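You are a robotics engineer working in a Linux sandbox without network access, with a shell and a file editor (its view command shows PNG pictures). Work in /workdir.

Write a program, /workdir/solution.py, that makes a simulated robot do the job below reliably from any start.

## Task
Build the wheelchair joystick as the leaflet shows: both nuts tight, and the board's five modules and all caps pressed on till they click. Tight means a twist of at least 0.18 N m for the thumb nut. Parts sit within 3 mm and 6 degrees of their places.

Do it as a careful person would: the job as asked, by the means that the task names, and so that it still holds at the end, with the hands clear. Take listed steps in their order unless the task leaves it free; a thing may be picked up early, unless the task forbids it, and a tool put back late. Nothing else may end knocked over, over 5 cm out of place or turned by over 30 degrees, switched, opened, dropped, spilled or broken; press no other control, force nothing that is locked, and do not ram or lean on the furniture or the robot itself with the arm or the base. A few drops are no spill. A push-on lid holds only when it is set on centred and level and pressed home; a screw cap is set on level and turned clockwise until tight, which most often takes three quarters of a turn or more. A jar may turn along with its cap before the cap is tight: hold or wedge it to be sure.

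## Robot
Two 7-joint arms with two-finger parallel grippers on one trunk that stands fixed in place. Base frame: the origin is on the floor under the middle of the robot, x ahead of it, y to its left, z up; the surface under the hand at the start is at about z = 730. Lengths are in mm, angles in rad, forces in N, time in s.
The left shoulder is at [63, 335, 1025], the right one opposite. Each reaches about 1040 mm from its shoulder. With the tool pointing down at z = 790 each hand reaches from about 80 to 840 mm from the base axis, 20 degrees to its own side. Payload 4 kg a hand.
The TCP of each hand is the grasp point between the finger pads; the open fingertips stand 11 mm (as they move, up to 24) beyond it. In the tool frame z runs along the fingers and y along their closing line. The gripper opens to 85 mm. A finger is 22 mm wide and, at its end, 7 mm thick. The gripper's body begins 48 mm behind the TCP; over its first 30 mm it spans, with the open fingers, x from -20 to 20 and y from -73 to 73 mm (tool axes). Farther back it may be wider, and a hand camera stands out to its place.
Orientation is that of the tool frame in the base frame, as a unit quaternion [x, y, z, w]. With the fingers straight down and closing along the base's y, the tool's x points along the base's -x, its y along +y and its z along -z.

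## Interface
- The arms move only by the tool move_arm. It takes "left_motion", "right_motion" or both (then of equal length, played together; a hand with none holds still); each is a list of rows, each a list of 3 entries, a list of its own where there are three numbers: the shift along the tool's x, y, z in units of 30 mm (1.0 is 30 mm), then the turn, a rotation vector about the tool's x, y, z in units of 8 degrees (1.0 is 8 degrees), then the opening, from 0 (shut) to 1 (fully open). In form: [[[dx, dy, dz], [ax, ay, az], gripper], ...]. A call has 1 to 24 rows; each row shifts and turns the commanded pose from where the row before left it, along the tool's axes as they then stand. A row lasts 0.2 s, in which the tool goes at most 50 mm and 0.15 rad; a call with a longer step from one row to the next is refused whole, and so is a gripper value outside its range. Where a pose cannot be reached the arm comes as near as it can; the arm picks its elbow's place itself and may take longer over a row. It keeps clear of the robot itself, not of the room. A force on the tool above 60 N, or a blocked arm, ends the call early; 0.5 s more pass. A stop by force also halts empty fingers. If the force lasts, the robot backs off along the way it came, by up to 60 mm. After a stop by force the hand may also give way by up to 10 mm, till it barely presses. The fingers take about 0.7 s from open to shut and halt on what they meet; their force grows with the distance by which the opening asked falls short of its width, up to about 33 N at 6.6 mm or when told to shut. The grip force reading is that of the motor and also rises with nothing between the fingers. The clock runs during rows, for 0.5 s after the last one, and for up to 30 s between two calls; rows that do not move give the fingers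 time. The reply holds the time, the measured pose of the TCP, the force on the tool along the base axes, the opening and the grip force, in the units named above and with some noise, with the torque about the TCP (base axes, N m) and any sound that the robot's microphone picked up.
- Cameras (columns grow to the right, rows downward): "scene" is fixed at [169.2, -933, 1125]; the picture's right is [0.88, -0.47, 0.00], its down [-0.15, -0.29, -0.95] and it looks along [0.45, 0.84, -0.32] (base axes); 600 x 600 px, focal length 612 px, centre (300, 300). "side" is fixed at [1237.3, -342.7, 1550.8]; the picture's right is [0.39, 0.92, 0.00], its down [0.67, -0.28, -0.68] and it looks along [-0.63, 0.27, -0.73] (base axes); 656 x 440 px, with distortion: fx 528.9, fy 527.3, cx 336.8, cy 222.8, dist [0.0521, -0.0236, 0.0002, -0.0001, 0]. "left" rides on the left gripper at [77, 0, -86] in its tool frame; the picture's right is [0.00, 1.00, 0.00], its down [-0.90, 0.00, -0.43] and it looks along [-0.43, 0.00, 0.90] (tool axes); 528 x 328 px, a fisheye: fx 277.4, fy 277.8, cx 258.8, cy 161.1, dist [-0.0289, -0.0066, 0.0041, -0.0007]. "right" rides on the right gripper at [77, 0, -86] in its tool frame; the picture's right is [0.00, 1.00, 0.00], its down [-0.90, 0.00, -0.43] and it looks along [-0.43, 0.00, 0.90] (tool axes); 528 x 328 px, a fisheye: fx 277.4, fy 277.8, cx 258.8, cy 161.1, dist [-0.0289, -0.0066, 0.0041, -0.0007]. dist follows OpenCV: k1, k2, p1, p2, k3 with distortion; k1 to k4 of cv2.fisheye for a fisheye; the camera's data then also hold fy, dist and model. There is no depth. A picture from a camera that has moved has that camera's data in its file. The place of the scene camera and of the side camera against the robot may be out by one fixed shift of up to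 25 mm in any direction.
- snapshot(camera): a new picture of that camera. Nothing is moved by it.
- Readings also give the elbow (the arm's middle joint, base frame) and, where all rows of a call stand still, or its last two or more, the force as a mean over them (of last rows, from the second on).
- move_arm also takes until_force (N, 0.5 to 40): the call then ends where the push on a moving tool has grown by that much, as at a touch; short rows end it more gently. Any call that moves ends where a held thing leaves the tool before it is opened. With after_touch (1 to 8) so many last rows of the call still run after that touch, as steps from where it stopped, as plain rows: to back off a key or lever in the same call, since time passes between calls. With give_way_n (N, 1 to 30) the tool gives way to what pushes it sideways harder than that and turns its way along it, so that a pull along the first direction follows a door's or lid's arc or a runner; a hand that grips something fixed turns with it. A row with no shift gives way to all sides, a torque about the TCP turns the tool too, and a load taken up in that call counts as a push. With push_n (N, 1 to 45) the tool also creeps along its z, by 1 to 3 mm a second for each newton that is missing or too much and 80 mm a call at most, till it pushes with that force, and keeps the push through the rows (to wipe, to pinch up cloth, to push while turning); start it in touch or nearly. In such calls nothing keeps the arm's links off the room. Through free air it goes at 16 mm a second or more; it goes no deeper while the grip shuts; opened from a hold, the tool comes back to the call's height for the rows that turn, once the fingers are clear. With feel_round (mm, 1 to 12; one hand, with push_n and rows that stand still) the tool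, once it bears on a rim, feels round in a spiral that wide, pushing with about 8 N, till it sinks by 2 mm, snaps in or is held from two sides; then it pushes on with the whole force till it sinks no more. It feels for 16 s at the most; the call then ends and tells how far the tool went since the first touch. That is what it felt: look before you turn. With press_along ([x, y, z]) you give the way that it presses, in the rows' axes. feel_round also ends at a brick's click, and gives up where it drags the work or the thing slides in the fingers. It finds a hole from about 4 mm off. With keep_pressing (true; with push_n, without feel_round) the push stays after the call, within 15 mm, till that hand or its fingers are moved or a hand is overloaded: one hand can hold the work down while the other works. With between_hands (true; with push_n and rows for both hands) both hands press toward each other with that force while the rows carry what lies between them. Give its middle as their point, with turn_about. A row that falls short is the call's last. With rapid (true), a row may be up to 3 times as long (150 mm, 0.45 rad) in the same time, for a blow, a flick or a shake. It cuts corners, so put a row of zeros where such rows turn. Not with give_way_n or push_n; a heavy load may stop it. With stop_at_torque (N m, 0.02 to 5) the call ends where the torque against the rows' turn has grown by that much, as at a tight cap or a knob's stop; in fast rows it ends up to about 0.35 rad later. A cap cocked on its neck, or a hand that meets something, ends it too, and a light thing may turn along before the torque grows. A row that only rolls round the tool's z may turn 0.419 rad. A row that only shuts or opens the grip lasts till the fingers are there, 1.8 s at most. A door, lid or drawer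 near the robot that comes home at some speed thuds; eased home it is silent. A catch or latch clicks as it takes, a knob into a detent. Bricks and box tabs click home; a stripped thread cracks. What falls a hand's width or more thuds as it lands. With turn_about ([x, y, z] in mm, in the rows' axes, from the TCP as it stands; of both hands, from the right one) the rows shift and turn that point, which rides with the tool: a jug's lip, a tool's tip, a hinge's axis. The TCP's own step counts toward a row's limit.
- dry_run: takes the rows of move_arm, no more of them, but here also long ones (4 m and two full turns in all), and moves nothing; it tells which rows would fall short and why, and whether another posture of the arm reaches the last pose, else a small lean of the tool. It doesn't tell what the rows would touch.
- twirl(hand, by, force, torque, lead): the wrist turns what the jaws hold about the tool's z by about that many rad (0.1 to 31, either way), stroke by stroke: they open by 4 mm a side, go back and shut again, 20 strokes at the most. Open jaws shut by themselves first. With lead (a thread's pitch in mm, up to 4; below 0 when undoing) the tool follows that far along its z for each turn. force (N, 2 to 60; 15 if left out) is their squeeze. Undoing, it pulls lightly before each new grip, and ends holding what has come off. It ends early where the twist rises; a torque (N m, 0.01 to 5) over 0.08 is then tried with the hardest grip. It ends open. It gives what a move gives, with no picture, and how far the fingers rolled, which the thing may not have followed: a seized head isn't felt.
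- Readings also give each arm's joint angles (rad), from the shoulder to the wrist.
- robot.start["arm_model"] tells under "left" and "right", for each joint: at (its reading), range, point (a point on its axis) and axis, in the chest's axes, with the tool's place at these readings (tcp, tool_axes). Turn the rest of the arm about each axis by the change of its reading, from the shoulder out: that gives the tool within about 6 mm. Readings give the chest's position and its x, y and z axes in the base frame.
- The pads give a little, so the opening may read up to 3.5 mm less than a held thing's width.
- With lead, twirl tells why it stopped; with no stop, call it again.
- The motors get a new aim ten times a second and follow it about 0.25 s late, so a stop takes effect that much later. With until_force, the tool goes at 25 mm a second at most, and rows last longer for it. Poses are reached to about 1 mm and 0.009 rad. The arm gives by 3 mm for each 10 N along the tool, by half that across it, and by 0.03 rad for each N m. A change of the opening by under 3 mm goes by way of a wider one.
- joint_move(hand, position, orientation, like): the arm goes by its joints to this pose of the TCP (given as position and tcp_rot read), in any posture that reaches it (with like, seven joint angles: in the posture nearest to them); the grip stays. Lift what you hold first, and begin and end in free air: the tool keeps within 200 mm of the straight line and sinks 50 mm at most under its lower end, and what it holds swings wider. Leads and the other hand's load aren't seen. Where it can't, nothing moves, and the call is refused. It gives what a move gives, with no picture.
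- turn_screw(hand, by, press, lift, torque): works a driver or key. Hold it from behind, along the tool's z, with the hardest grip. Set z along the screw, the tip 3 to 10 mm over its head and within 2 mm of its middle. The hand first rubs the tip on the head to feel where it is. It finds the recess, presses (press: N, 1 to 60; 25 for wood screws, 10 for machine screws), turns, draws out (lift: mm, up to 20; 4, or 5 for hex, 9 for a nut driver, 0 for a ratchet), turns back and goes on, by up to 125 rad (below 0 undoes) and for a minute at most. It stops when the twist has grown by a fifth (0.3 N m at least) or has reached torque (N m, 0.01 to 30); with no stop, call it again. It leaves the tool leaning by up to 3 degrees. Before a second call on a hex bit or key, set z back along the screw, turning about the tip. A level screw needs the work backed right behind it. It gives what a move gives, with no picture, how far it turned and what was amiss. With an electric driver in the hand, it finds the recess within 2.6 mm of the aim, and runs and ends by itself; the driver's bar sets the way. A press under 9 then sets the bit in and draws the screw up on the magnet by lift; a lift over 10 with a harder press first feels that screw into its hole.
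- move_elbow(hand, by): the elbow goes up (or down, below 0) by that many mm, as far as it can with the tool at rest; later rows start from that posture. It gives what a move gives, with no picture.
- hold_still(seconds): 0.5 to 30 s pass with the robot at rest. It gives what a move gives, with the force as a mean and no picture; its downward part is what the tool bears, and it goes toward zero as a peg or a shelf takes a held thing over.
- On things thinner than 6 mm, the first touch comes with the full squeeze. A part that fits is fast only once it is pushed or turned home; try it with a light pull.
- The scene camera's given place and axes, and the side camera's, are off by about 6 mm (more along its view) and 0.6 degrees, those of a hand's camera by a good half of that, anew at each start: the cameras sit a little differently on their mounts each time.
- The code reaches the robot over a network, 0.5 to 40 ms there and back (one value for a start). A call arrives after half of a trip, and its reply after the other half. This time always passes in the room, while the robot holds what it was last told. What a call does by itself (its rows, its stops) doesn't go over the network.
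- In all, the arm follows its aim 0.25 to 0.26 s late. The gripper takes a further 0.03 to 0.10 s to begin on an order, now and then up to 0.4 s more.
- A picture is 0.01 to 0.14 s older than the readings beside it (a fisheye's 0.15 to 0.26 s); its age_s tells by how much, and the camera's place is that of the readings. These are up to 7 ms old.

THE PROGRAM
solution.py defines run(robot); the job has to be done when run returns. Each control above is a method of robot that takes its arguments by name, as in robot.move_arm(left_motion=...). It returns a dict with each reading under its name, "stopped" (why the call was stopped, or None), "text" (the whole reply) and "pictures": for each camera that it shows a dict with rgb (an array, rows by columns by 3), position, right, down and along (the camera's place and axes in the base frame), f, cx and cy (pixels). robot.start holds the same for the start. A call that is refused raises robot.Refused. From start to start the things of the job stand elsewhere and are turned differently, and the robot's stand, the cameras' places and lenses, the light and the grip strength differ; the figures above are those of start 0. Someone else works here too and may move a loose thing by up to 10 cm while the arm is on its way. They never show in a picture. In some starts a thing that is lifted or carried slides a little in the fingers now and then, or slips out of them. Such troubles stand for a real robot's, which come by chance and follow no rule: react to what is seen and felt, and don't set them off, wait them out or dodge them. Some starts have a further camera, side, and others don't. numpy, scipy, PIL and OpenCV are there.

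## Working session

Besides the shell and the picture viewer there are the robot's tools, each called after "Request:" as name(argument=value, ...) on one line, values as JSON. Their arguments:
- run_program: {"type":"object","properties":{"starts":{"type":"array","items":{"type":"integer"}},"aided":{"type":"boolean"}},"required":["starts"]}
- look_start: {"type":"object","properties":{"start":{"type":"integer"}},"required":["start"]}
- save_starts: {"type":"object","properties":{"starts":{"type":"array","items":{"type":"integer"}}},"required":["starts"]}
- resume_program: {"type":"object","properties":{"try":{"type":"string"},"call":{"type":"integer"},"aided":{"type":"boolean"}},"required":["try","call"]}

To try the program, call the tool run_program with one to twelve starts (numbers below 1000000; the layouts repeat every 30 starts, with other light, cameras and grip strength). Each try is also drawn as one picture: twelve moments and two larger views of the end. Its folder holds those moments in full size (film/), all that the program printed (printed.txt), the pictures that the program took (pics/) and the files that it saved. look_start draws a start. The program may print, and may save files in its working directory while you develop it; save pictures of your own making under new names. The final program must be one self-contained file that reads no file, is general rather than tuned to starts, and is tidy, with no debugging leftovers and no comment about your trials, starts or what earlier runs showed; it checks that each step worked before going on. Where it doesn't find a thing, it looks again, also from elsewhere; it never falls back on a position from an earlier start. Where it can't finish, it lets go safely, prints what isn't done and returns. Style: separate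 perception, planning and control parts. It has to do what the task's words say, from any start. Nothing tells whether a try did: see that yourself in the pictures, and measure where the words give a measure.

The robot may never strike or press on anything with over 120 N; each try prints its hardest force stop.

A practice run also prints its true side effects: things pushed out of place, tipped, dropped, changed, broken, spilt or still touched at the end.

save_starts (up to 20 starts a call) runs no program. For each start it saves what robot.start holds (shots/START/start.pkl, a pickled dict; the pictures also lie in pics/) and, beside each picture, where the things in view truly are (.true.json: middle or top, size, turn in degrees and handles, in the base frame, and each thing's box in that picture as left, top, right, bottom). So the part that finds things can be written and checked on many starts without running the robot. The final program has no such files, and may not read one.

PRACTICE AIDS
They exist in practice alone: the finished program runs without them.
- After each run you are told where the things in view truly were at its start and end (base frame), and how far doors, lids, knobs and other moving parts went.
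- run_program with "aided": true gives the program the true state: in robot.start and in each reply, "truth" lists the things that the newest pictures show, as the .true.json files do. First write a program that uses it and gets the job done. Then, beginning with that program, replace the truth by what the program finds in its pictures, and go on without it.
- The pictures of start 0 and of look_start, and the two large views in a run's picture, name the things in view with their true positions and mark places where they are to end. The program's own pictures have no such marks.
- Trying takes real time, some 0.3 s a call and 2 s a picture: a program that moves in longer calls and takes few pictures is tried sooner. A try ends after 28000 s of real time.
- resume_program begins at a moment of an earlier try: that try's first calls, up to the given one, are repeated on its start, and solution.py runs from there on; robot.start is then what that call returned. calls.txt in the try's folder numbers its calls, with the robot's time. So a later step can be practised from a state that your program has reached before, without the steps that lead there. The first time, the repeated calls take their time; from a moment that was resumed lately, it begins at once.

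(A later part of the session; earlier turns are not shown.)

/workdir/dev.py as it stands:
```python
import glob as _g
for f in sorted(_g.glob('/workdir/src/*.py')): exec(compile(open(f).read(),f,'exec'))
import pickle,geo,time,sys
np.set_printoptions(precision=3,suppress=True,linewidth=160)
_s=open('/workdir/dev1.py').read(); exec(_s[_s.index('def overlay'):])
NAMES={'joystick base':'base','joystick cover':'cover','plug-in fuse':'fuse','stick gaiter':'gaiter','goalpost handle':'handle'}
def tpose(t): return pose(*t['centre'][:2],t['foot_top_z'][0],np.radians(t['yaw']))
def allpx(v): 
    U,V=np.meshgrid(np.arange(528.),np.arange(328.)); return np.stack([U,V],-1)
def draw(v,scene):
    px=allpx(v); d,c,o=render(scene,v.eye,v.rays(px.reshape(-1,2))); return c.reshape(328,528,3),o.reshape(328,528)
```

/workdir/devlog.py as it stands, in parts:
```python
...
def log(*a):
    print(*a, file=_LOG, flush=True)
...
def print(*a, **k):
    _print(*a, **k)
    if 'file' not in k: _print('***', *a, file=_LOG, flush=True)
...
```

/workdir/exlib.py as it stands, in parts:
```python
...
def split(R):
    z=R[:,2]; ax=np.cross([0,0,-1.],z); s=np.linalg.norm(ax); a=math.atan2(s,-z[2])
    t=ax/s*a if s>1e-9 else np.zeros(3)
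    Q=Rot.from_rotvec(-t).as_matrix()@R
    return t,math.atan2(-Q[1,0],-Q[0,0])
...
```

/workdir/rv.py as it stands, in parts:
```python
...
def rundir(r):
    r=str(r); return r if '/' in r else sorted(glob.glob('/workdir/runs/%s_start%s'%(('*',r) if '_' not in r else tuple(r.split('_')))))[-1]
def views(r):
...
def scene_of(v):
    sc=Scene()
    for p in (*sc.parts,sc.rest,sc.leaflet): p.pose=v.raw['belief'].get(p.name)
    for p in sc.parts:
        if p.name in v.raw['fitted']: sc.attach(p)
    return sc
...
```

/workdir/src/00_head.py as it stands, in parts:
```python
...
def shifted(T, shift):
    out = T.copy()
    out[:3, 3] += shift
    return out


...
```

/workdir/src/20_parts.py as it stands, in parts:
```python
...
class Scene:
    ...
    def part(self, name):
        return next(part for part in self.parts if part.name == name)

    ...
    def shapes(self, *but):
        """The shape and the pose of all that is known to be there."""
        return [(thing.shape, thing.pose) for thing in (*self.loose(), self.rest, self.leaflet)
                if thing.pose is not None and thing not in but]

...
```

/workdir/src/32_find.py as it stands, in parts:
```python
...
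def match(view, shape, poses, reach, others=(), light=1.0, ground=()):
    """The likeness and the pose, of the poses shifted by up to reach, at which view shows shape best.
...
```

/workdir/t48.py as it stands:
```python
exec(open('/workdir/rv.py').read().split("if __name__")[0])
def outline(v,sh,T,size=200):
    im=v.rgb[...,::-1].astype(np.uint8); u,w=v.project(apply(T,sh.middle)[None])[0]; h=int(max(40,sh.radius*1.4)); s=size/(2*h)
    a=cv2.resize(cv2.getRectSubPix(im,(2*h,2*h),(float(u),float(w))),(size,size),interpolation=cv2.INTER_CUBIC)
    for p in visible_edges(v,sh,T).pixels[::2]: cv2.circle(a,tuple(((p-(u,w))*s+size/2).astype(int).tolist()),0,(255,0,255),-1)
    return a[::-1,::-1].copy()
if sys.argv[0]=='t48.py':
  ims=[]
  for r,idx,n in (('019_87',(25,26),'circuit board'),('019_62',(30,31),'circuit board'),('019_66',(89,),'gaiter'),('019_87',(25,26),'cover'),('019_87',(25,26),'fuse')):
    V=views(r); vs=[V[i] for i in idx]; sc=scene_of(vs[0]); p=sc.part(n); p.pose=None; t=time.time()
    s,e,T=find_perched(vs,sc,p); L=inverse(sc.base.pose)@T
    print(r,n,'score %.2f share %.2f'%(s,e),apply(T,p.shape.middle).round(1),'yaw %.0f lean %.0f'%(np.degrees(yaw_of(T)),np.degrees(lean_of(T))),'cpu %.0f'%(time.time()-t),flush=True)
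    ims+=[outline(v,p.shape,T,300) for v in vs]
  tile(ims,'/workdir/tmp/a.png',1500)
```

```bash
cd /workdir && cat src/60_control.py src/32_find.py; cat rv.py spies.py
```

```text
# ======================================================================================
# Control: the arms
# ======================================================================================

EASY_POSTURES = {"left": [-0.3, 0.25, 0.25, 1.8, -0.1, 1.1, 1.55], "right": [-0.8, 0.35, -0.4, 1.8, 0.1, 1.15, 1.3]}


class Setback(Exception):
    """A step did not work out; it can be tried again."""


@dataclass
class Load:
    part: Part
    hold: np.ndarray                # the part in the tool frame
    width: float
    place: np.ndarray               # a pose in which it could lie on the table
    askew: bool = False             # it has shifted in a way that is not known


class Arm:
    """One arm with its gripper and camera. Moves start from the measured pose, so errors do not add up."""

    def __init__(self, robot, hand, readings):
        self.robot, self.hand, self.readings = robot, hand, readings
        self.mount, self.opening, self.load, self.sounds = Mount(), 85.0, None, []
        self.fell_short, self.strength = False, 0.0

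    def reading(self, name):
        return np.array(self.readings[f"{self.hand}_{name}"], float)

    @property
    def pose(self):
        return rigid(self.reading("position"), Rotation.from_quat(self.reading("tcp_rot")).as_rotvec())

    @property
    def width(self):
        return float(self.reading("gripper_width"))

    @property
    def roll(self):
        return math.pi - SIDES[self.hand] * self.reading("joint angles")[6]

    @property
    def cramped(self):
        """Whether the arm has run into its limits, or its wrist has folded over and will do so."""
        return self.fell_short or (self.reading("joint angles")[5] < 0 and not self.load)

    @property
    def carried(self):
        return [(self.load.part.shape, self.load.hold)] if self.load else []

    @property
    def bodies(self):
        return hand_bodies(min(85, max(self.width, self.opening)), self.carried)

    def row(self, shift=(0, 0, 0), turn=(0, 0, 0)):
        return [[float(v) / 30 for v in shift], [math.degrees(v) / 8 for v in turn], min(1.0, self.opening / 85)]

    def rows(self, poses, step):
        rows, here = [], self.pose
        for T in poses:
            start, way = here, inverse(here) @ T
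            count = math.ceil(max(1, np.linalg.norm(way[:3, 3]) / step, np.linalg.norm(turn_of(way)) / 0.145))
            for share in np.arange(1, count + 1) / count:
                there = start @ rigid(way[:3, 3] * share, turn_of(way) * share)
                way_on, here = inverse(here) @ there, there
                rows.append(self.row(way_on[:3, 3], turn_of(way_on)))
        return rows

    def note(self, reply):
        """Takes in the reply to a move; tells why that was stopped, if it was."""
        self.readings.update(reply)
        self.strength = max(self.strength, float(self.reading("grip_force")))
        self.sounds += [sound for line in reply["text"].splitlines() if line.startswith("heard:")
                        for sound in ("snap", "pop", "crack") if sound in line]
        if self.load:
            self.check_load(reply["stopped"] or "")
        return reply["stopped"]

    def play(self, rows, **options):
        """Plays rows and tells whether they were stopped."""
        return any(self.note(self.robot.move_arm(**{f"{self.hand}_motion": rows[first:first + 24]}, **options))
                   for first in range(0, len(rows), 24))

    def check_load(self, stopped):
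        load = self.load
        if self.width < 2 or "left the tool" in stopped:
            self.load, load.part.last_place, load.part.dropped = None, self.pose[:3, 3], True
            raise Setback(f"the {load.part.name} slipped out of the fingers")
        if abs(self.width - load.width) > 1.8 and not load.askew:
            load.askew = load.part.dropped = True
            raise Setback(f"the {load.part.name} shifted in the fingers")

    def move(self, poses, step=48, rest=0):
        """Goes through the poses in free air and rests for so many rows."""
        if self.play(self.rows(poses, step) + [self.row()] * rest):
            raise Setback(f"the {self.hand} arm was stopped on its way")
        error = inverse(poses[-1]) @ self.pose
        if np.linalg.norm(error[:3, 3]) > 20 or np.linalg.norm(turn_of(error)) > 0.08:
            self.fell_short = True
            raise Setback(f"the {self.hand} arm fell short")

    def unwind(self, T):
        """Rises to the height of T, goes there, and takes up an easy posture."""
        risen = shifted(self.pose, UP * max(0, T[2, 3] - self.pose[2, 3]))
        self.play(self.rows([risen, shifted(risen, T[:3, 3] - risen[:3, 3])], 40))
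        self.fell_short = False
        self.note(self.robot.joint_move(hand=self.hand, position=T[:3, 3].tolist(), like=EASY_POSTURES[self.hand],
                                        orientation=Rotation.from_matrix(T[:3, :3]).as_quat().tolist()))

    def settle(self, T, within=0.45):
        """Comes to rest at T as exactly as the arm allows."""
        for _ in range(2):
            error = inverse(T) @ self.pose
            if np.linalg.norm(error[:2, 3]) < within and abs(error[2, 3]) < 2 and np.linalg.norm(turn_of(error)) < 0.005:
                return
            self.move([T], 20, rest=2)
        if np.linalg.norm(self.pose[:3, 3] - T[:3, 3]) > 3:
            raise Setback(f"the {self.hand} arm fell short")

    def advance(self, T, step, force):
        """Goes towards T till the push on the tool has grown by force; tells whether it did."""
        return self.play(self.rows([T], step), until_force=force)

    def feel_in(self):
        """Lets a held part that bears on a rim find its way in."""
        self.play([self.row()] * 2, push_n=8, feel_round=5)

    def wiggle_in(self):
        """Frees a held part that binds, by small turns under a light push."""
        self.play([self.row(turn=(0, 0, turn)) for turn in (0.02, -0.02, -0.02, 0.02) * 3] + [self.row()], push_n=8)

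    def set_opening(self, opening, rest=1):
        self.opening = opening
        self.play([self.row()] * rest)

    def let_go(self, opening):
        self.load = None
        self.set_opening(opening, 2)

    def turn(self, angle, opening, rest=0, **options):
        """Sets the opening, then rolls about the tool's axis; tells whether that was stopped."""
        wait, self.opening = opening != self.opening, opening
        count = math.ceil(abs(angle) / 0.41)
        rows = [self.row()] * wait + [self.row(turn=(0, 0, angle / count))] * count + [self.row()] * rest
        return self.play(rows, **options)

    def meets_twist(self, torque, angle):
        """Tries to turn what is between the open fingers on by angle; tells whether it resisted with that torque."""
        stopped = self.note(self.robot.twirl(hand=self.hand, by=angle, force=60, torque=torque, lead=THREAD_PITCH))
        return "rose to the torque" in (stopped or "")

    def look(self):
        picture = self.robot.snapshot(camera=self.hand)["pictures"][self.hand]
        return View(picture, self.reading("position"), min(85.0, self.width), self.mount, self.carried)
# ======================================================================================
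# Perception: finding things on the table
# ======================================================================================

SEEN = 0.78     # the likeness from which a thing counts as seen
FAINT = 0.6     # the likeness that will do for a try, once nothing better has turned up


def correlate(image, template):
    return cv2.matchTemplate(np.ascontiguousarray(image, np.float32), np.ascontiguousarray(template, np.float32),
                             cv2.TM_CCORR)


def likeness(picture, valid, template, support, least=0.7):
    """For every shift of template over picture, how alike the two are on support: 1 is the same."""
    picture, energy = picture * valid[..., None], (template ** 2).sum(-1)
    expected = np.maximum(correlate(valid, energy), least * energy.sum())
    return 2 * correlate(picture, template) / (correlate((picture ** 2).sum(-1), support) + expected + 1e-6)


def likeness_before(behind, picture, valid, template, support, cover):
    """The same before a background that is not table; cover is the share of each cell that the template fills."""
    change, behind, template = (picture - behind) * valid[..., None], behind * valid[..., None], template * cover[..., None]
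    common = correlate(change, template) - correlate((change * behind).sum(-1), cover ** 2)
    expected = (correlate(0.3 + 0.7 * valid, (template ** 2).sum(-1)) + correlate((behind ** 2).sum(-1), cover ** 4)
                - 2 * correlate(behind, template * cover[..., None] ** 2))
    return 2 * common / (correlate((change ** 2).sum(-1), support) + expected + 0.004 * cover.sum() + 1e-6)


def as_seen(shares, softness, table):
    """The features of colours, given as shares of the table's, once they have been blurred and clipped."""
    return features(np.minimum(blur(shares, softness) * table, BRIGHTEST) / np.minimum(table, BRIGHTEST))


def template_of(shape, T, eye, points, cell, softness, light=1.0, table=TABLE_TOP):
    """The features of shape at T on a grid of points, the cells on it or close to it, and those on it.

    light is the share of the light that falls on the shape, table the colour that the table has in the picture.
    """
    _, colour, owner = render([(shape, T)], eye, unit(points - eye).reshape(-1, 3))
    colour, covered = (colour / TABLE_TOP).reshape(points.shape), (owner == 0).reshape(points.shape[:2])
    shadow = np.where(covered[..., None], light, 1 - 0.3 * blur(covered, 3 / cell)[..., None])
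    near = ndimage.distance_transform_edt(~covered) < 1.5 + 3.5 / cell
    return as_seen(colour * shadow, softness, table), near, covered


def background(view, ground, points, softness, table):
    """The features that the ground should have on a grid of points, and the light on it in the picture."""
    _, colour, owner = render(ground, view.eye, unit(points - view.eye).reshape(-1, 3))
    colour, pixels = (colour / TABLE_TOP).reshape(points.shape), view.project(points)
    on = (owner >= 0).reshape(points.shape[:2]) & view.shows(pixels)
    light = np.median(view.sample(view.rgb, pixels)[on] / table / colour[on], 0) if on.any() else np.ones(3)
    light = np.clip(light.mean(), 0.6, 1.1) * np.clip(light / (light.mean() + 1e-6), 0.9, 1.1)
    return as_seen(colour * np.where(on[..., None], light, 1), softness, table), light


def grid(middle, cell, half_x, half_y):
    x, y = np.meshgrid(np.arange(-half_x, half_x + 1), np.arange(-half_y, half_y + 1), indexing="ij")
    return middle + cell * np.stack([x, y, 0 * x], -1)


def summit(scores):
    """The index of the highest score, to a fraction of a cell."""
    i, j = np.unravel_index(scores.argmax(), scores.shape)
    padded = np.pad(scores, 1, mode="reflect")
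    lines = padded[i:i + 3, j + 1], padded[i + 1, j:j + 3]
    return np.array([i, j]) + [0.5 * (a - c) / min(a - 2 * b + c, -1e-6) for a, b, c in lines]


def match(view, shape, poses, reach, others=(), light=1.0, ground=()):
    """The likeness and the pose, of the poses shifted by up to reach, at which view shows shape best.

    others are shapes that may hide it, ground those that it may lie on.
    """
    middle, eye = np.mean([apply(T, shape.middle) for T in poses], 0), view.eye
    pixel = np.linalg.norm(middle - eye) / view.focal[0]
    cell = max(pixel, shape.radius / 55)
    outline = np.vstack([apply(T, shape.points[::5]) for T in poses]) - eye
    extent = np.abs(eye + outline * (middle[2] - eye[2]) / np.minimum(outline[:, 2:], -20) - middle).max(0)
    slack = math.ceil(reach / cell)
    points = grid(middle, cell, *(np.minimum((extent[:2] + 4) / cell, 110).astype(int) + 3 + slack))
    pixels = view.project(points)
    valid = view.shows(pixels)
    if not valid.any():
        return 0.0, poses[0]
    hidden = render([*others, *view.carried], eye, unit(points - eye).reshape(-1, 3))[2].reshape(valid.shape) >= 0
    valid &= ~ndimage.binary_dilation(hidden, iterations=2)
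    picture, inner, best = view.sample(view.features, pixels), points[slack:-slack, slack:-slack], (0.0, poses[0])
    softness, table = 0.9 * pixel / cell, view.table_at(middle)
    if ground:
        behind, light = background(view, ground, points, softness, table)
    for T in poses:
        template, support, covered = template_of(shape, T, eye, inner, cell, softness, light, table)
        if ground:
            scores = likeness_before(behind, picture, valid, template, support, np.sqrt(blur(covered, softness)))
        else:
            scores = likeness(picture, valid, template, support, 0.3 if shape.radius > 100 else 0.6)
        if scores.max() > best[0]:
            best = float(scores.max()), shifted(T, [*(summit(scores) - slack) * cell, 0])
    return best


def turned_about_middle(shape, T, angles):
    pivot = pose(*apply(T, shape.middle))
    return [pivot @ pose(yaw=angle) @ inverse(pivot) @ T for angle in angles]


def yaw_step(shape):
    return float(np.clip(4.5 / shape.radius, 0.05, 0.4))


class Map:
    """The table from above, put together from the steepest of several views of each place."""

    CELL = 2.5

    def __init__(self, views, middle, half_size):
        self.points = grid(np.array([*middle[:2], TABLE + 10]), self.CELL, *(int(h / self.CELL) for h in half_size))
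        self.views, self.picture = views, np.zeros(self.points.shape, np.float32)
        self.source, steepest = np.full(self.points.shape[:2], -1), np.full(self.points.shape[:2], 0.4)
        self.white = np.zeros(self.source.shape, bool)
        for index, view in enumerate(views):
            pixels, steepness = view.project(self.points), unit(view.eye - self.points)[..., 2]
            better = view.shows(pixels) & (steepness > steepest)
            self.picture[better] = view.sample(view.features, pixels)[better]
            self.white[better] = view.sample(view.rgb, pixels)[better].min(-1) > BRIGHTEST - 6
            self.source[better], steepest[better] = index, steepness[better]
        self.valid = self.source >= 0

    def blank(self, shapes):
        """Takes things that are known out of the map."""
        for index, view in enumerate(self.views):
            own = np.nonzero(self.source == index)
            covered = render([*shapes, *view.carried], view.eye, unit(self.points[own] - view.eye))[2] >= 0
            self.valid[own[0][covered], own[1][covered]] = False

    def clutter(self, radius):
        """For each cell, how much of the ring just beyond that radius round it is not bare table."""
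        half = int((radius + 32) / self.CELL)
        away = np.linalg.norm(grid(np.zeros(3), self.CELL, half, half), axis=-1)
        ring = (away > radius + 8) & (away < radius + 32)
        marked = np.clip(np.linalg.norm(self.picture, axis=-1) / 0.2 - 0.4, 0, 1) * self.valid
        return correlate(np.pad(marked, half), ring) / (correlate(np.pad(self.valid, half), ring) + 1)

    def candidates(self, thing, stance, count):
        """The poses at which the map looks most like the thing, lying in that stance, with the clutter there."""
        shape, half = thing.shape, int(thing.shape.radius / self.CELL) + 4
        stance = shifted(stance, [*-apply(stance, shape.middle)[:2], 0])
        poses = [pose(yaw=yaw) @ stance for yaw in np.arange(0, thing.repeat(stance) or 1e-3, 1.5 * yaw_step(shape))]
        points, eye = grid(np.array([0, 0, TABLE]), self.CELL, half, half), np.array([0, 0, 5000.0])
        picture, valid = np.pad(self.picture, ((half, half), (half, half), (0, 0))), np.pad(self.valid, half)
        scores = np.array([likeness(picture, valid, *template_of(shape, T, eye, points, self.CELL, 0.7)[:2]) for T in poses])
        clutter = self.clutter(shape.radius)
        best = scores.max(0) - 0.45 * clutter
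        peaks = np.argwhere((best == ndimage.maximum_filter(best, 9)) & (best > 0.2))
        return [(shifted(poses[scores[:, i, j].argmax()], [*self.points[i, j, :2], 0]), clutter[i, j])
                for i, j in sorted(peaks, key=lambda peak: -best[tuple(peak)])[:count]]

    def blobs(self):
        """The places of small marks on otherwise bare table, the plainest first."""
        marks = np.minimum(np.linalg.norm(self.picture, axis=-1), 0.25)
        valid = ndimage.binary_erosion(self.valid, iterations=4)
        middle, round_about = (blur(marks * valid, sigma) / (blur(valid, sigma) + 0.1) for sigma in (2, 12))
        plain = middle - 2 * round_about
        peaks = np.argwhere((plain == ndimage.maximum_filter(plain, 21)) & (plain > 0.015))
        return [self.points[i, j] for i, j in sorted(peaks, key=lambda peak: -plain[tuple(peak)])]

    def leaflet(self):
        """The pose of the leaflet: a printed band of its width, with bare table before and beside its foot."""
        printed = np.where(self.valid, np.minimum(np.linalg.norm(self.picture, axis=-1) / 0.16 + self.white, 1), 0.5)
        printed = blur(printed, 1)[::2, ::2]
        points, best = grid(np.zeros(3), 2 * self.CELL, 56, 56), (-1, None)
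        for yaw in np.arange(-0.9, 0.9, 0.02):
            behind, beside, _ = np.moveaxis(apply(pose(yaw=-yaw), points), -1, 0)
            within, strip = np.abs(beside) < LEAFLET_WIDTH / 2, np.abs(beside) < LEAFLET_WIDTH / 2 + 35
            regions = ((1, within & (behind > 0) & (behind < 110)), (-0.7, within & (behind < 0) & (behind > -25)),
                       (-0.3, strip & ~within & (behind > 0) & (behind < 60)))
            scores = correlate(np.pad(printed, 56, constant_values=0.5), sum(w * r / r.sum() for w, r in regions))
            if scores.max() > best[0]:
                x, y = self.points[0, 0, :2] + 2 * self.CELL * summit(scores)
                best = scores.max(), pose(x, y, TABLE, yaw) @ tilted(LEAFLET_LEAN)
        return best[1]


def steepest_views(views, point, count):
    seen = [view for view in views if view.shows(view.project(point[None]))[0]]
    return sorted(seen, key=lambda view: unit(point - view.eye)[2])[:count]


def examine(views, thing, T, others):
    """The likeness and the pose of a thing near the rough pose T, from the two best of the views.

    Missing edges take from the likeness; in a view from near by, edges in the right places add to it.
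    """
    shape, repeat, step = thing.shape, thing.repeat(T), yaw_step(thing.shape)
    angles = [flip + turn for flip in ((0, math.pi) if repeat > 4 else (0,))
              for turn in ((-step, 0, step) if repeat else (0,))]
    poses, best = turned_about_middle(shape, T, angles), (0.0, T)
    for view in steepest_views(views, apply(T, shape.middle), 2):
        score, found = match(view, shape, poses, 8 + 0.25 * shape.radius, others)
        if score > FAINT:
            surplus, near = fit([view], shape, found, others)[1] - 0.55, np.linalg.norm(found[:3, 3] - view.eye) < 320
            score += surplus * (0.8 if surplus < 0 else 0.3 * near)
        best = max(best, (score, found), key=lambda guess: guess[0])
    return best


def guesses_for(table, thing, known):
    """The likeness and the pose of the thing at each place where the map suggests it."""
    guesses = []
    for rank, stance in enumerate(thing.stances()):
        for T, clutter in table.candidates(thing, stance, 3 if rank else 5):
            score, T = examine(table.views, thing, T, known)
            guesses.append((score - 0.2 * max(0, clutter - 0.15) - 0.05 * bool(rank) - 0.06 * thing.doubts(T), T))
    return guesses


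def search(table, scene, wanted, bar=SEEN):
    """Gives poses to those of the wanted things that the map shows: the large ones first, then the rest."""
    wanted = sorted(wanted, key=lambda thing: -thing.shape.radius)
    small = [thing for thing in wanted if thing.shape.radius < 40]
    for group in [[thing] for thing in wanted if thing not in small] + [small] * bool(small):
        known = scene.shapes()
        table.blank(known)
        places, best = [], {}
        for row, thing in enumerate(group):
            for score, T in guesses_for(table, thing, known):
                middle = apply(T, thing.shape.middle)[:2]
                column = next((i for i, place in enumerate(places) if math.dist(place, middle) < 15), len(places))
                places += [middle] * (column == len(places))
                if score > best.get((row, column), (bar,))[0]:
                    best[row, column] = score, T
        scores = np.zeros((len(group), len(places)))
        for key, (score, _) in best.items():
            scores[key] = score - bar + 0.05
        for row, column in zip(*linear_sum_assignment(scores, maximize=True)):
            if (row, column) in best:
                group[row].pose = best[row, column][1]
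        scene.note_rest()


def hints(table, scene, part):
    """Up to five places on the table that are worth a closer look for a part that was not found."""
    table.blank(scene.shapes())
    guesses = sorted(guesses_for(table, part, scene.shapes()), key=lambda guess: -guess[0])
    likely, marked = ([at for at in places if cv2.pointPolygonTest(scene.area, at[:2], True) > -250]
                      for places in ([T[:3, 3] for _, T in guesses], table.blobs()))
    places = []
    for at in marked[:1] + likely[:1] + marked[1:3] + likely[1:]:
        if all(math.dist(at, place) > 60 for place in places):
            places.append(at)
    return places[:5]
"""loads the views of a run"""
exec(open('/workdir/dev.py').read())
import glob
def rundir(r):
    r=str(r); return r if '/' in r else sorted(glob.glob('/workdir/runs/%s_start%s'%(('*',r) if '_' not in r else tuple(r.split('_')))))[-1]
def views(r):
    out=[]; f=open(rundir(r)+'/views.pkl','rb'); parts={p.name:p for p in make_parts()}
    while True:
        try: p=pickle.load(f)
        except Exception: break
        p['rgb']=cv2.imdecode(p['rgb'],1); m=Mount(); m.pose=p['mount']
        v=View(p,p['tcp'],p['width'],m,[(parts[p['load'][0]].shape,p['load'][1])] if p['load'] else [])
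        v.raw=p; v.name=p['name']; v.hand=p['hand']; v.truth=p['truth']; v.i=len(out); out.append(v)
    return out
def scene_of(v):
    sc=Scene()
    for p in (*sc.parts,sc.rest,sc.leaflet): p.pose=v.raw['belief'].get(p.name)
    for p in sc.parts:
        if p.name in v.raw['fitted']: sc.attach(p)
    return sc
def img(v,label=None,crop=None):
    im=v.rgb[::-1,::-1,::-1].astype(np.uint8).copy()
    if crop: x0,y0,x1,y1,s=crop; im=cv2.resize(im[y0:y1,x0:x1],None,fx=s,fy=s,interpolation=cv2.INTER_CUBIC)
    cv2.putText(im,label or '%d %s'%(v.i,v.name[-28:]),(5,im.shape[0]-8),0,0.5,(0,0,255),1,cv2.LINE_AA); return im
if __name__=='__main__' and len(sys.argv)>1 and sys.argv[0]=='rv.py':
    ims=[]; crop=None
    for a in sys.argv[1:]:
        if a.startswith('c='): crop=tuple(map(int,a[2:].split(','))); continue
        r,idx=a.split(':'); V=views(r); ims+=[img(V[int(i)],'%s:%s %s'%(r,i,V[int(i)].name[-22:]),crop) for i in idx.split(',')]
    tile(ims,'/workdir/tmp/a.png',1600)
_spy('locate', lambda T, view, scene, thing: '%s %s moved %s %s' % (thing.name, _p(T), '' if T is None else _f((T - thing.pose)[:2, 3]), _true(T)))
_spy('calibrate', lambda r, views, things: 'residual %.2f mount %s %s' % (r, _f((inverse(Mount().pose) @ views[0].mount.pose)[:3, 3]), _f(np.degrees(turn_of(inverse(Mount().pose) @ views[0].mount.pose)), 2)))
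_spy('review', lambda gone, *a: [t.name for t in gone])
_spy('search', lambda r, table, scene, wanted, *a: ''.join('\n        %s %s %s' % (t.name, _p(t.pose), _true(t.pose)) for t in wanted) if len(wanted) < 4 else 'missing %s' % [t.name for t in wanted if t.pose is None])
_spy('measure_seat', lambda r, view, scene, part: '%s off %s %s' % (part.name, _f((inverse(scene.base.pose @ part.seat) @ r[0])[:3, 3], 2), _p(r[0])))
_spy('plan_transfer', lambda t, scene, part, a: part.name + (' none' if t is None else ' %s cost %.1f open %.1f %s' % (t.hand, t.pick.cost, t.pick.opening, 'ferry to ' + _f(t.spot.tool[:2, 3], 0) if t.spot else '')))
_spy('plan_stroke', lambda r, *a: '%.2f' % r[1])
_spy('still_there', lambda r, view, scene, part: '%s %s score %.2f off %s' % (part.name, r, *(lambda m: (m[0], _f((m[1] - part.pose)[:2, 3])))(match(view, part.shape, [part.pose], 8, scene.shapes(part), light=0.8))))
_spy('on_its_seat', lambda r, views, scene, part: '%s %s' % (part.name, r))
_spy('find_perched', lambda r, views, scene, part: '%s score %.2f middle %s %s TRUE %s' % (part.name, r[0], _f(apply(r[1], part.shape.middle)), _p(r[1]), _truth_of(part)))
def _truth_of(part):
    key = part.name.replace('first ', '').replace('second ', '')
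    return [(_f(t['centre'], 0), t['foot_top_z'], t['yaw'], t['tilt']) for t in _S.get('truth') or [] if t['name'].endswith(key) or t['name'].startswith(key) and key not in ('gaiter', 'handle')]
_spy('measure_turned', lambda T, view, scene, part: '%s %s' % (part.name, _p(inverse(scene.base.pose @ part.seat) @ T)))
```

```bash
cd /workdir && export OMP_NUM_THREADS=1 OPENBLAS_NUM_THREADS=1 && cat > t54.py <<'E'
exec(open('/workdir/rv.py').read().split("if __name__")[0])
import collections,re
res=collections.defaultdict(list)
for r in sys.argv[1:]:
    V=views(r)
    L=open(rundir(r)+'/log.txt').read()
    for m in re.finditer(r'PIC (\d+) [^\n]*\n   > still_there (.*?) (True|False) score (\S+)',L):
        v=V[int(m[1])]; sc=scene_of(v); p=sc.part(m[2])
        def f(T): return np.array([[match(v,p.shape,[T],reach,sc.shapes(p),l)[0] for reach in (1.5,8)] for l in (0.8,0.55)])
        a=f(p.pose)
        new=a.max(0); ok=new[0]>max(0.35,new[1]-0.06)
        offs=[]
        for d in ((5,0,0),(0,5,0)):
            b=f(shifted(p.pose,d)).max(0); offs.append(b[0]>max(0.35,b[1]-0.06))
        res[m[2]].append((new[0],new[1]-new[0],sum(offs)))
        if m[3]=='False' or not ok or new[0]<0.5: print(r,m[1],m[2],m[3],m[4],a.round(2).tolist(),ok,flush=True)
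for k,v in res.items(): a=np.array(v); print('%-18s'%k,len(a),np.sort(a[:,0])[:4].round(2),np.sort(a[:,1])[::-1][:4].round(2),'false accepts at 5 mm',a[:,2].sum())
E
(time python3 t54.py 020_308 020_305 019_60 019_62 019_63 019_64 > tmp/a.txt) 2>&1 | grep real & ls runs | grep -E '^(019|018)' | tr '\n' ' '; python3 t54.py 019_66 019_67 019_69 019_71 019_73 > tmp/b.txt 2>&1; wait; cat tmp/a.txt tmp/b.txt
```

```text
018_start60 018_start62 018_start63 018_start67 018_start77 018_start78 018_start81 018_start82 019_start60 019_start62 019_start64 019_start66 019_start69 019_start73 019_start75 019_start76 019_start79 019_start80 019_start83 019_start87 real	1m22.311s
020_308 59 radio module False 0.52 [[0.42, 0.52], [0.19, 0.44]] False
020_308 61 radio module False 0.50 [[0.41, 0.5], [0.18, 0.4]] False
020_308 63 radio module False 0.54 [[0.44, 0.54], [0.21, 0.45]] False
020_308 65 radio module False 0.46 [[0.38, 0.46], [0.13, 0.38]] False
020_308 67 radio module False 0.54 [[0.46, 0.54], [0.24, 0.45]] False
020_308 69 radio module False 0.54 [[0.47, 0.54], [0.25, 0.46]] False
020_308 71 radio module False 0.53 [[0.43, 0.53], [0.2, 0.44]] False
020_308 73 radio module False 0.49 [[0.43, 0.49], [0.19, 0.4]] False
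020_305 49 fuse False 0.05 [[0.0, 0.05], [0.0, 0.05]] False
019_66 27 buzzer False 0.19 [[0.1, 0.19], [0.09, 0.17]] False
Traceback (most recent call last):
  File "/workdir/t54.py", line 5, in <module>
    V=views(r)
  File "<string>", line 7, in views
  File "<string>", line 5, in rundir
IndexError: list index out of range
```

```bash
cd /workdir && export OMP_NUM_THREADS=1 OPENBLAS_NUM_THREADS=1 && cat t52.py; python3 rv.py 020_308:58,59,60,61 c=164,100,364,260,4; sed -n '/PIC 58 /,/PIC 62 /p' runs/020_start308/log.txt | cut -c1-220
```

```text
exec(open('t48.py').read().split("if sys.argv")[0])
def crop(v,p,h=26,size=240):
    im=v.rgb[...,::-1].astype(np.uint8); u,w=v.project(np.array(p,float)[None])[0]
    a=cv2.resize(cv2.getRectSubPix(im,(2*h,2*h),(float(u),float(w))),(size,size),interpolation=cv2.INTER_CUBIC)[::-1,::-1].copy()
    cv2.putText(a,'%d'%v.i,(5,20),0,0.6,(0,0,255),1); return a
if sys.argv[0]=='t52.py':
  ims=[]
  for a in sys.argv[1:]:
    r,n,idx=a.split(':'); V=views(r)
    for i in idx.split(','):
        v=V[int(i)]; sc=scene_of(v); p=sc.part(n); ims.append(crop(v,apply(p.pose,p.shape.middle),int(p.shape.radius*2.2)))
  tile(ims,'/workdir/tmp/a.png',1680)
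#275 t613 PIC 58 right _build.size_up._chaos_look.look
   > locate radio module [409.8 120.3 730.0] yaw 36.4 lean 0.0 moved [-0.2 0.3] TRUE radio module [410 120] z730 yaw 36 tilt 0 cpu 1.7
   > review [] cpu 0.0
   > plan_transfer radio module right cost 0.2 open 32.0  cpu 0.2
#276 t617 r _build.pick.travel.move._chaos_play.<genexpr> r6  p[407.0 118.1 779.0] e[-0.4 -0.4 -1.6] y-2.51 w31.7 F[0.0 0.1 -0.1] Tz-0.03  
#277 t618 r _build.pick.advance._chaos_play.<genexpr> r3 until_force=4 p[406.6 119.4 765.5] e[-0.8 0.9 -0.1] y-2.50 w31.7 F[0.8 0.1 0.1] Tz0.03  
#278 t619 r _build.pick.move._chaos_play.<genexpr> r4  p[408.4 118.1 762.7] e[1.0 -0.4 0.1] y-2.50 w31.7 F[-0.1 -0.4 -0.2] Tz-0.02  
#279 t619 PIC 59 right _build.pick._chaos_look.look
   > still_there radio module False score 0.52 off [8.1 5.5] cpu 0.3
*** Setback: the radio module is not between the fingers.
#280 t620 r _build.recover.set_opening._chaos_play.<genexpr> r1  p[408.4 118.2 762.8] e[1.0 -0.3 0.2] y-2.50 w31.7 F[0.1 0.6 0.2] Tz0.03  
#281 t622 r _build.recover.withdraw.move._chaos_play.<genexpr> r5  p[407.6 119.5 793.0] e[-0.6 1.2 0.2] y-2.50 w31.7 F[0.2 0.4 0.1] Tz0.00  
   > plan_transfer radio module right cost 0.2 open 32.0  cpu 0.3
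#282 t624 r _build.size_up.travel.move._chaos_play.<genexpr> r6  p[406.6 118.1 822.4] e[-0.8 -0.4 -0.2] y-2.51 w31.7 F[0.3 -0.1 -0.1] Tz0.05  
#283 t624 PIC 60 right _build.size_up._chaos_look.look
   > locate radio module [410.4 120.1 730.0] yaw 35.4 lean 0.0 moved [0.6 -0.2] TRUE radio module [410 120] z730 yaw 36 tilt 0 cpu 1.8
   > review [] cpu 0.1
   > plan_transfer radio module right cost 0.2 open 32.0  cpu 0.2
#284 t627 r _build.pick.travel.move._chaos_play.<genexpr> r5  p[409.1 118.1 781.2] e[1.2 -0.3 0.6] y-2.52 w31.7 F[0.2 0.1 -0.7] Tz0.01  
#285 t629 r _build.pick.advance._chaos_play.<genexpr> r4 until_force=4 p[408.6 118.0 764.6] e[0.7 -0.4 -1.0] y-2.52 w31.7 F[-0.4 -0.2 0.2] Tz0.00  
#286 t630 r _build.pick.move._chaos_play.<genexpr> r4  p[407.2 118.9 763.0] e[-0.7 0.5 0.4] y-2.53 w31.7 F[-0.3 0.1 0.1] Tz-0.01  
#287 t630 PIC 61 right _build.pick._chaos_look.look
   > still_there radio module False score 0.50 off [8.1 5.3] cpu 0.3
*** Setback: the radio module is not between the fingers.
#288 t631 r _build.recover.set_opening._chaos_play.<genexpr> r1  p[407.3 118.9 763.1] e[-0.6 0.5 0.5] y-2.53 w31.7 F[0.2 -0.0 0.0] Tz-0.01  
#289 t632 r _build.recover.withdraw.move._chaos_play.<genexpr> r5  p[406.4 118.6 793.4] e[-0.7 -0.4 0.3] y-2.53 w31.7 F[0.1 0.0 -0.1] Tz-0.03  
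   > plan_transfer radio module right cost 0.2 open 32.0  cpu 0.3
#290 t634 r _build.size_up.travel.move._chaos_play.<genexpr> r6  p[409.2 118.0 822.3] e[1.3 -0.4 -0.3] y-2.52 w31.7 F[-0.1 -0.1 -0.3] Tz0.02  
#291 t634 PIC 62 right _build.size_up._chaos_look.look
```

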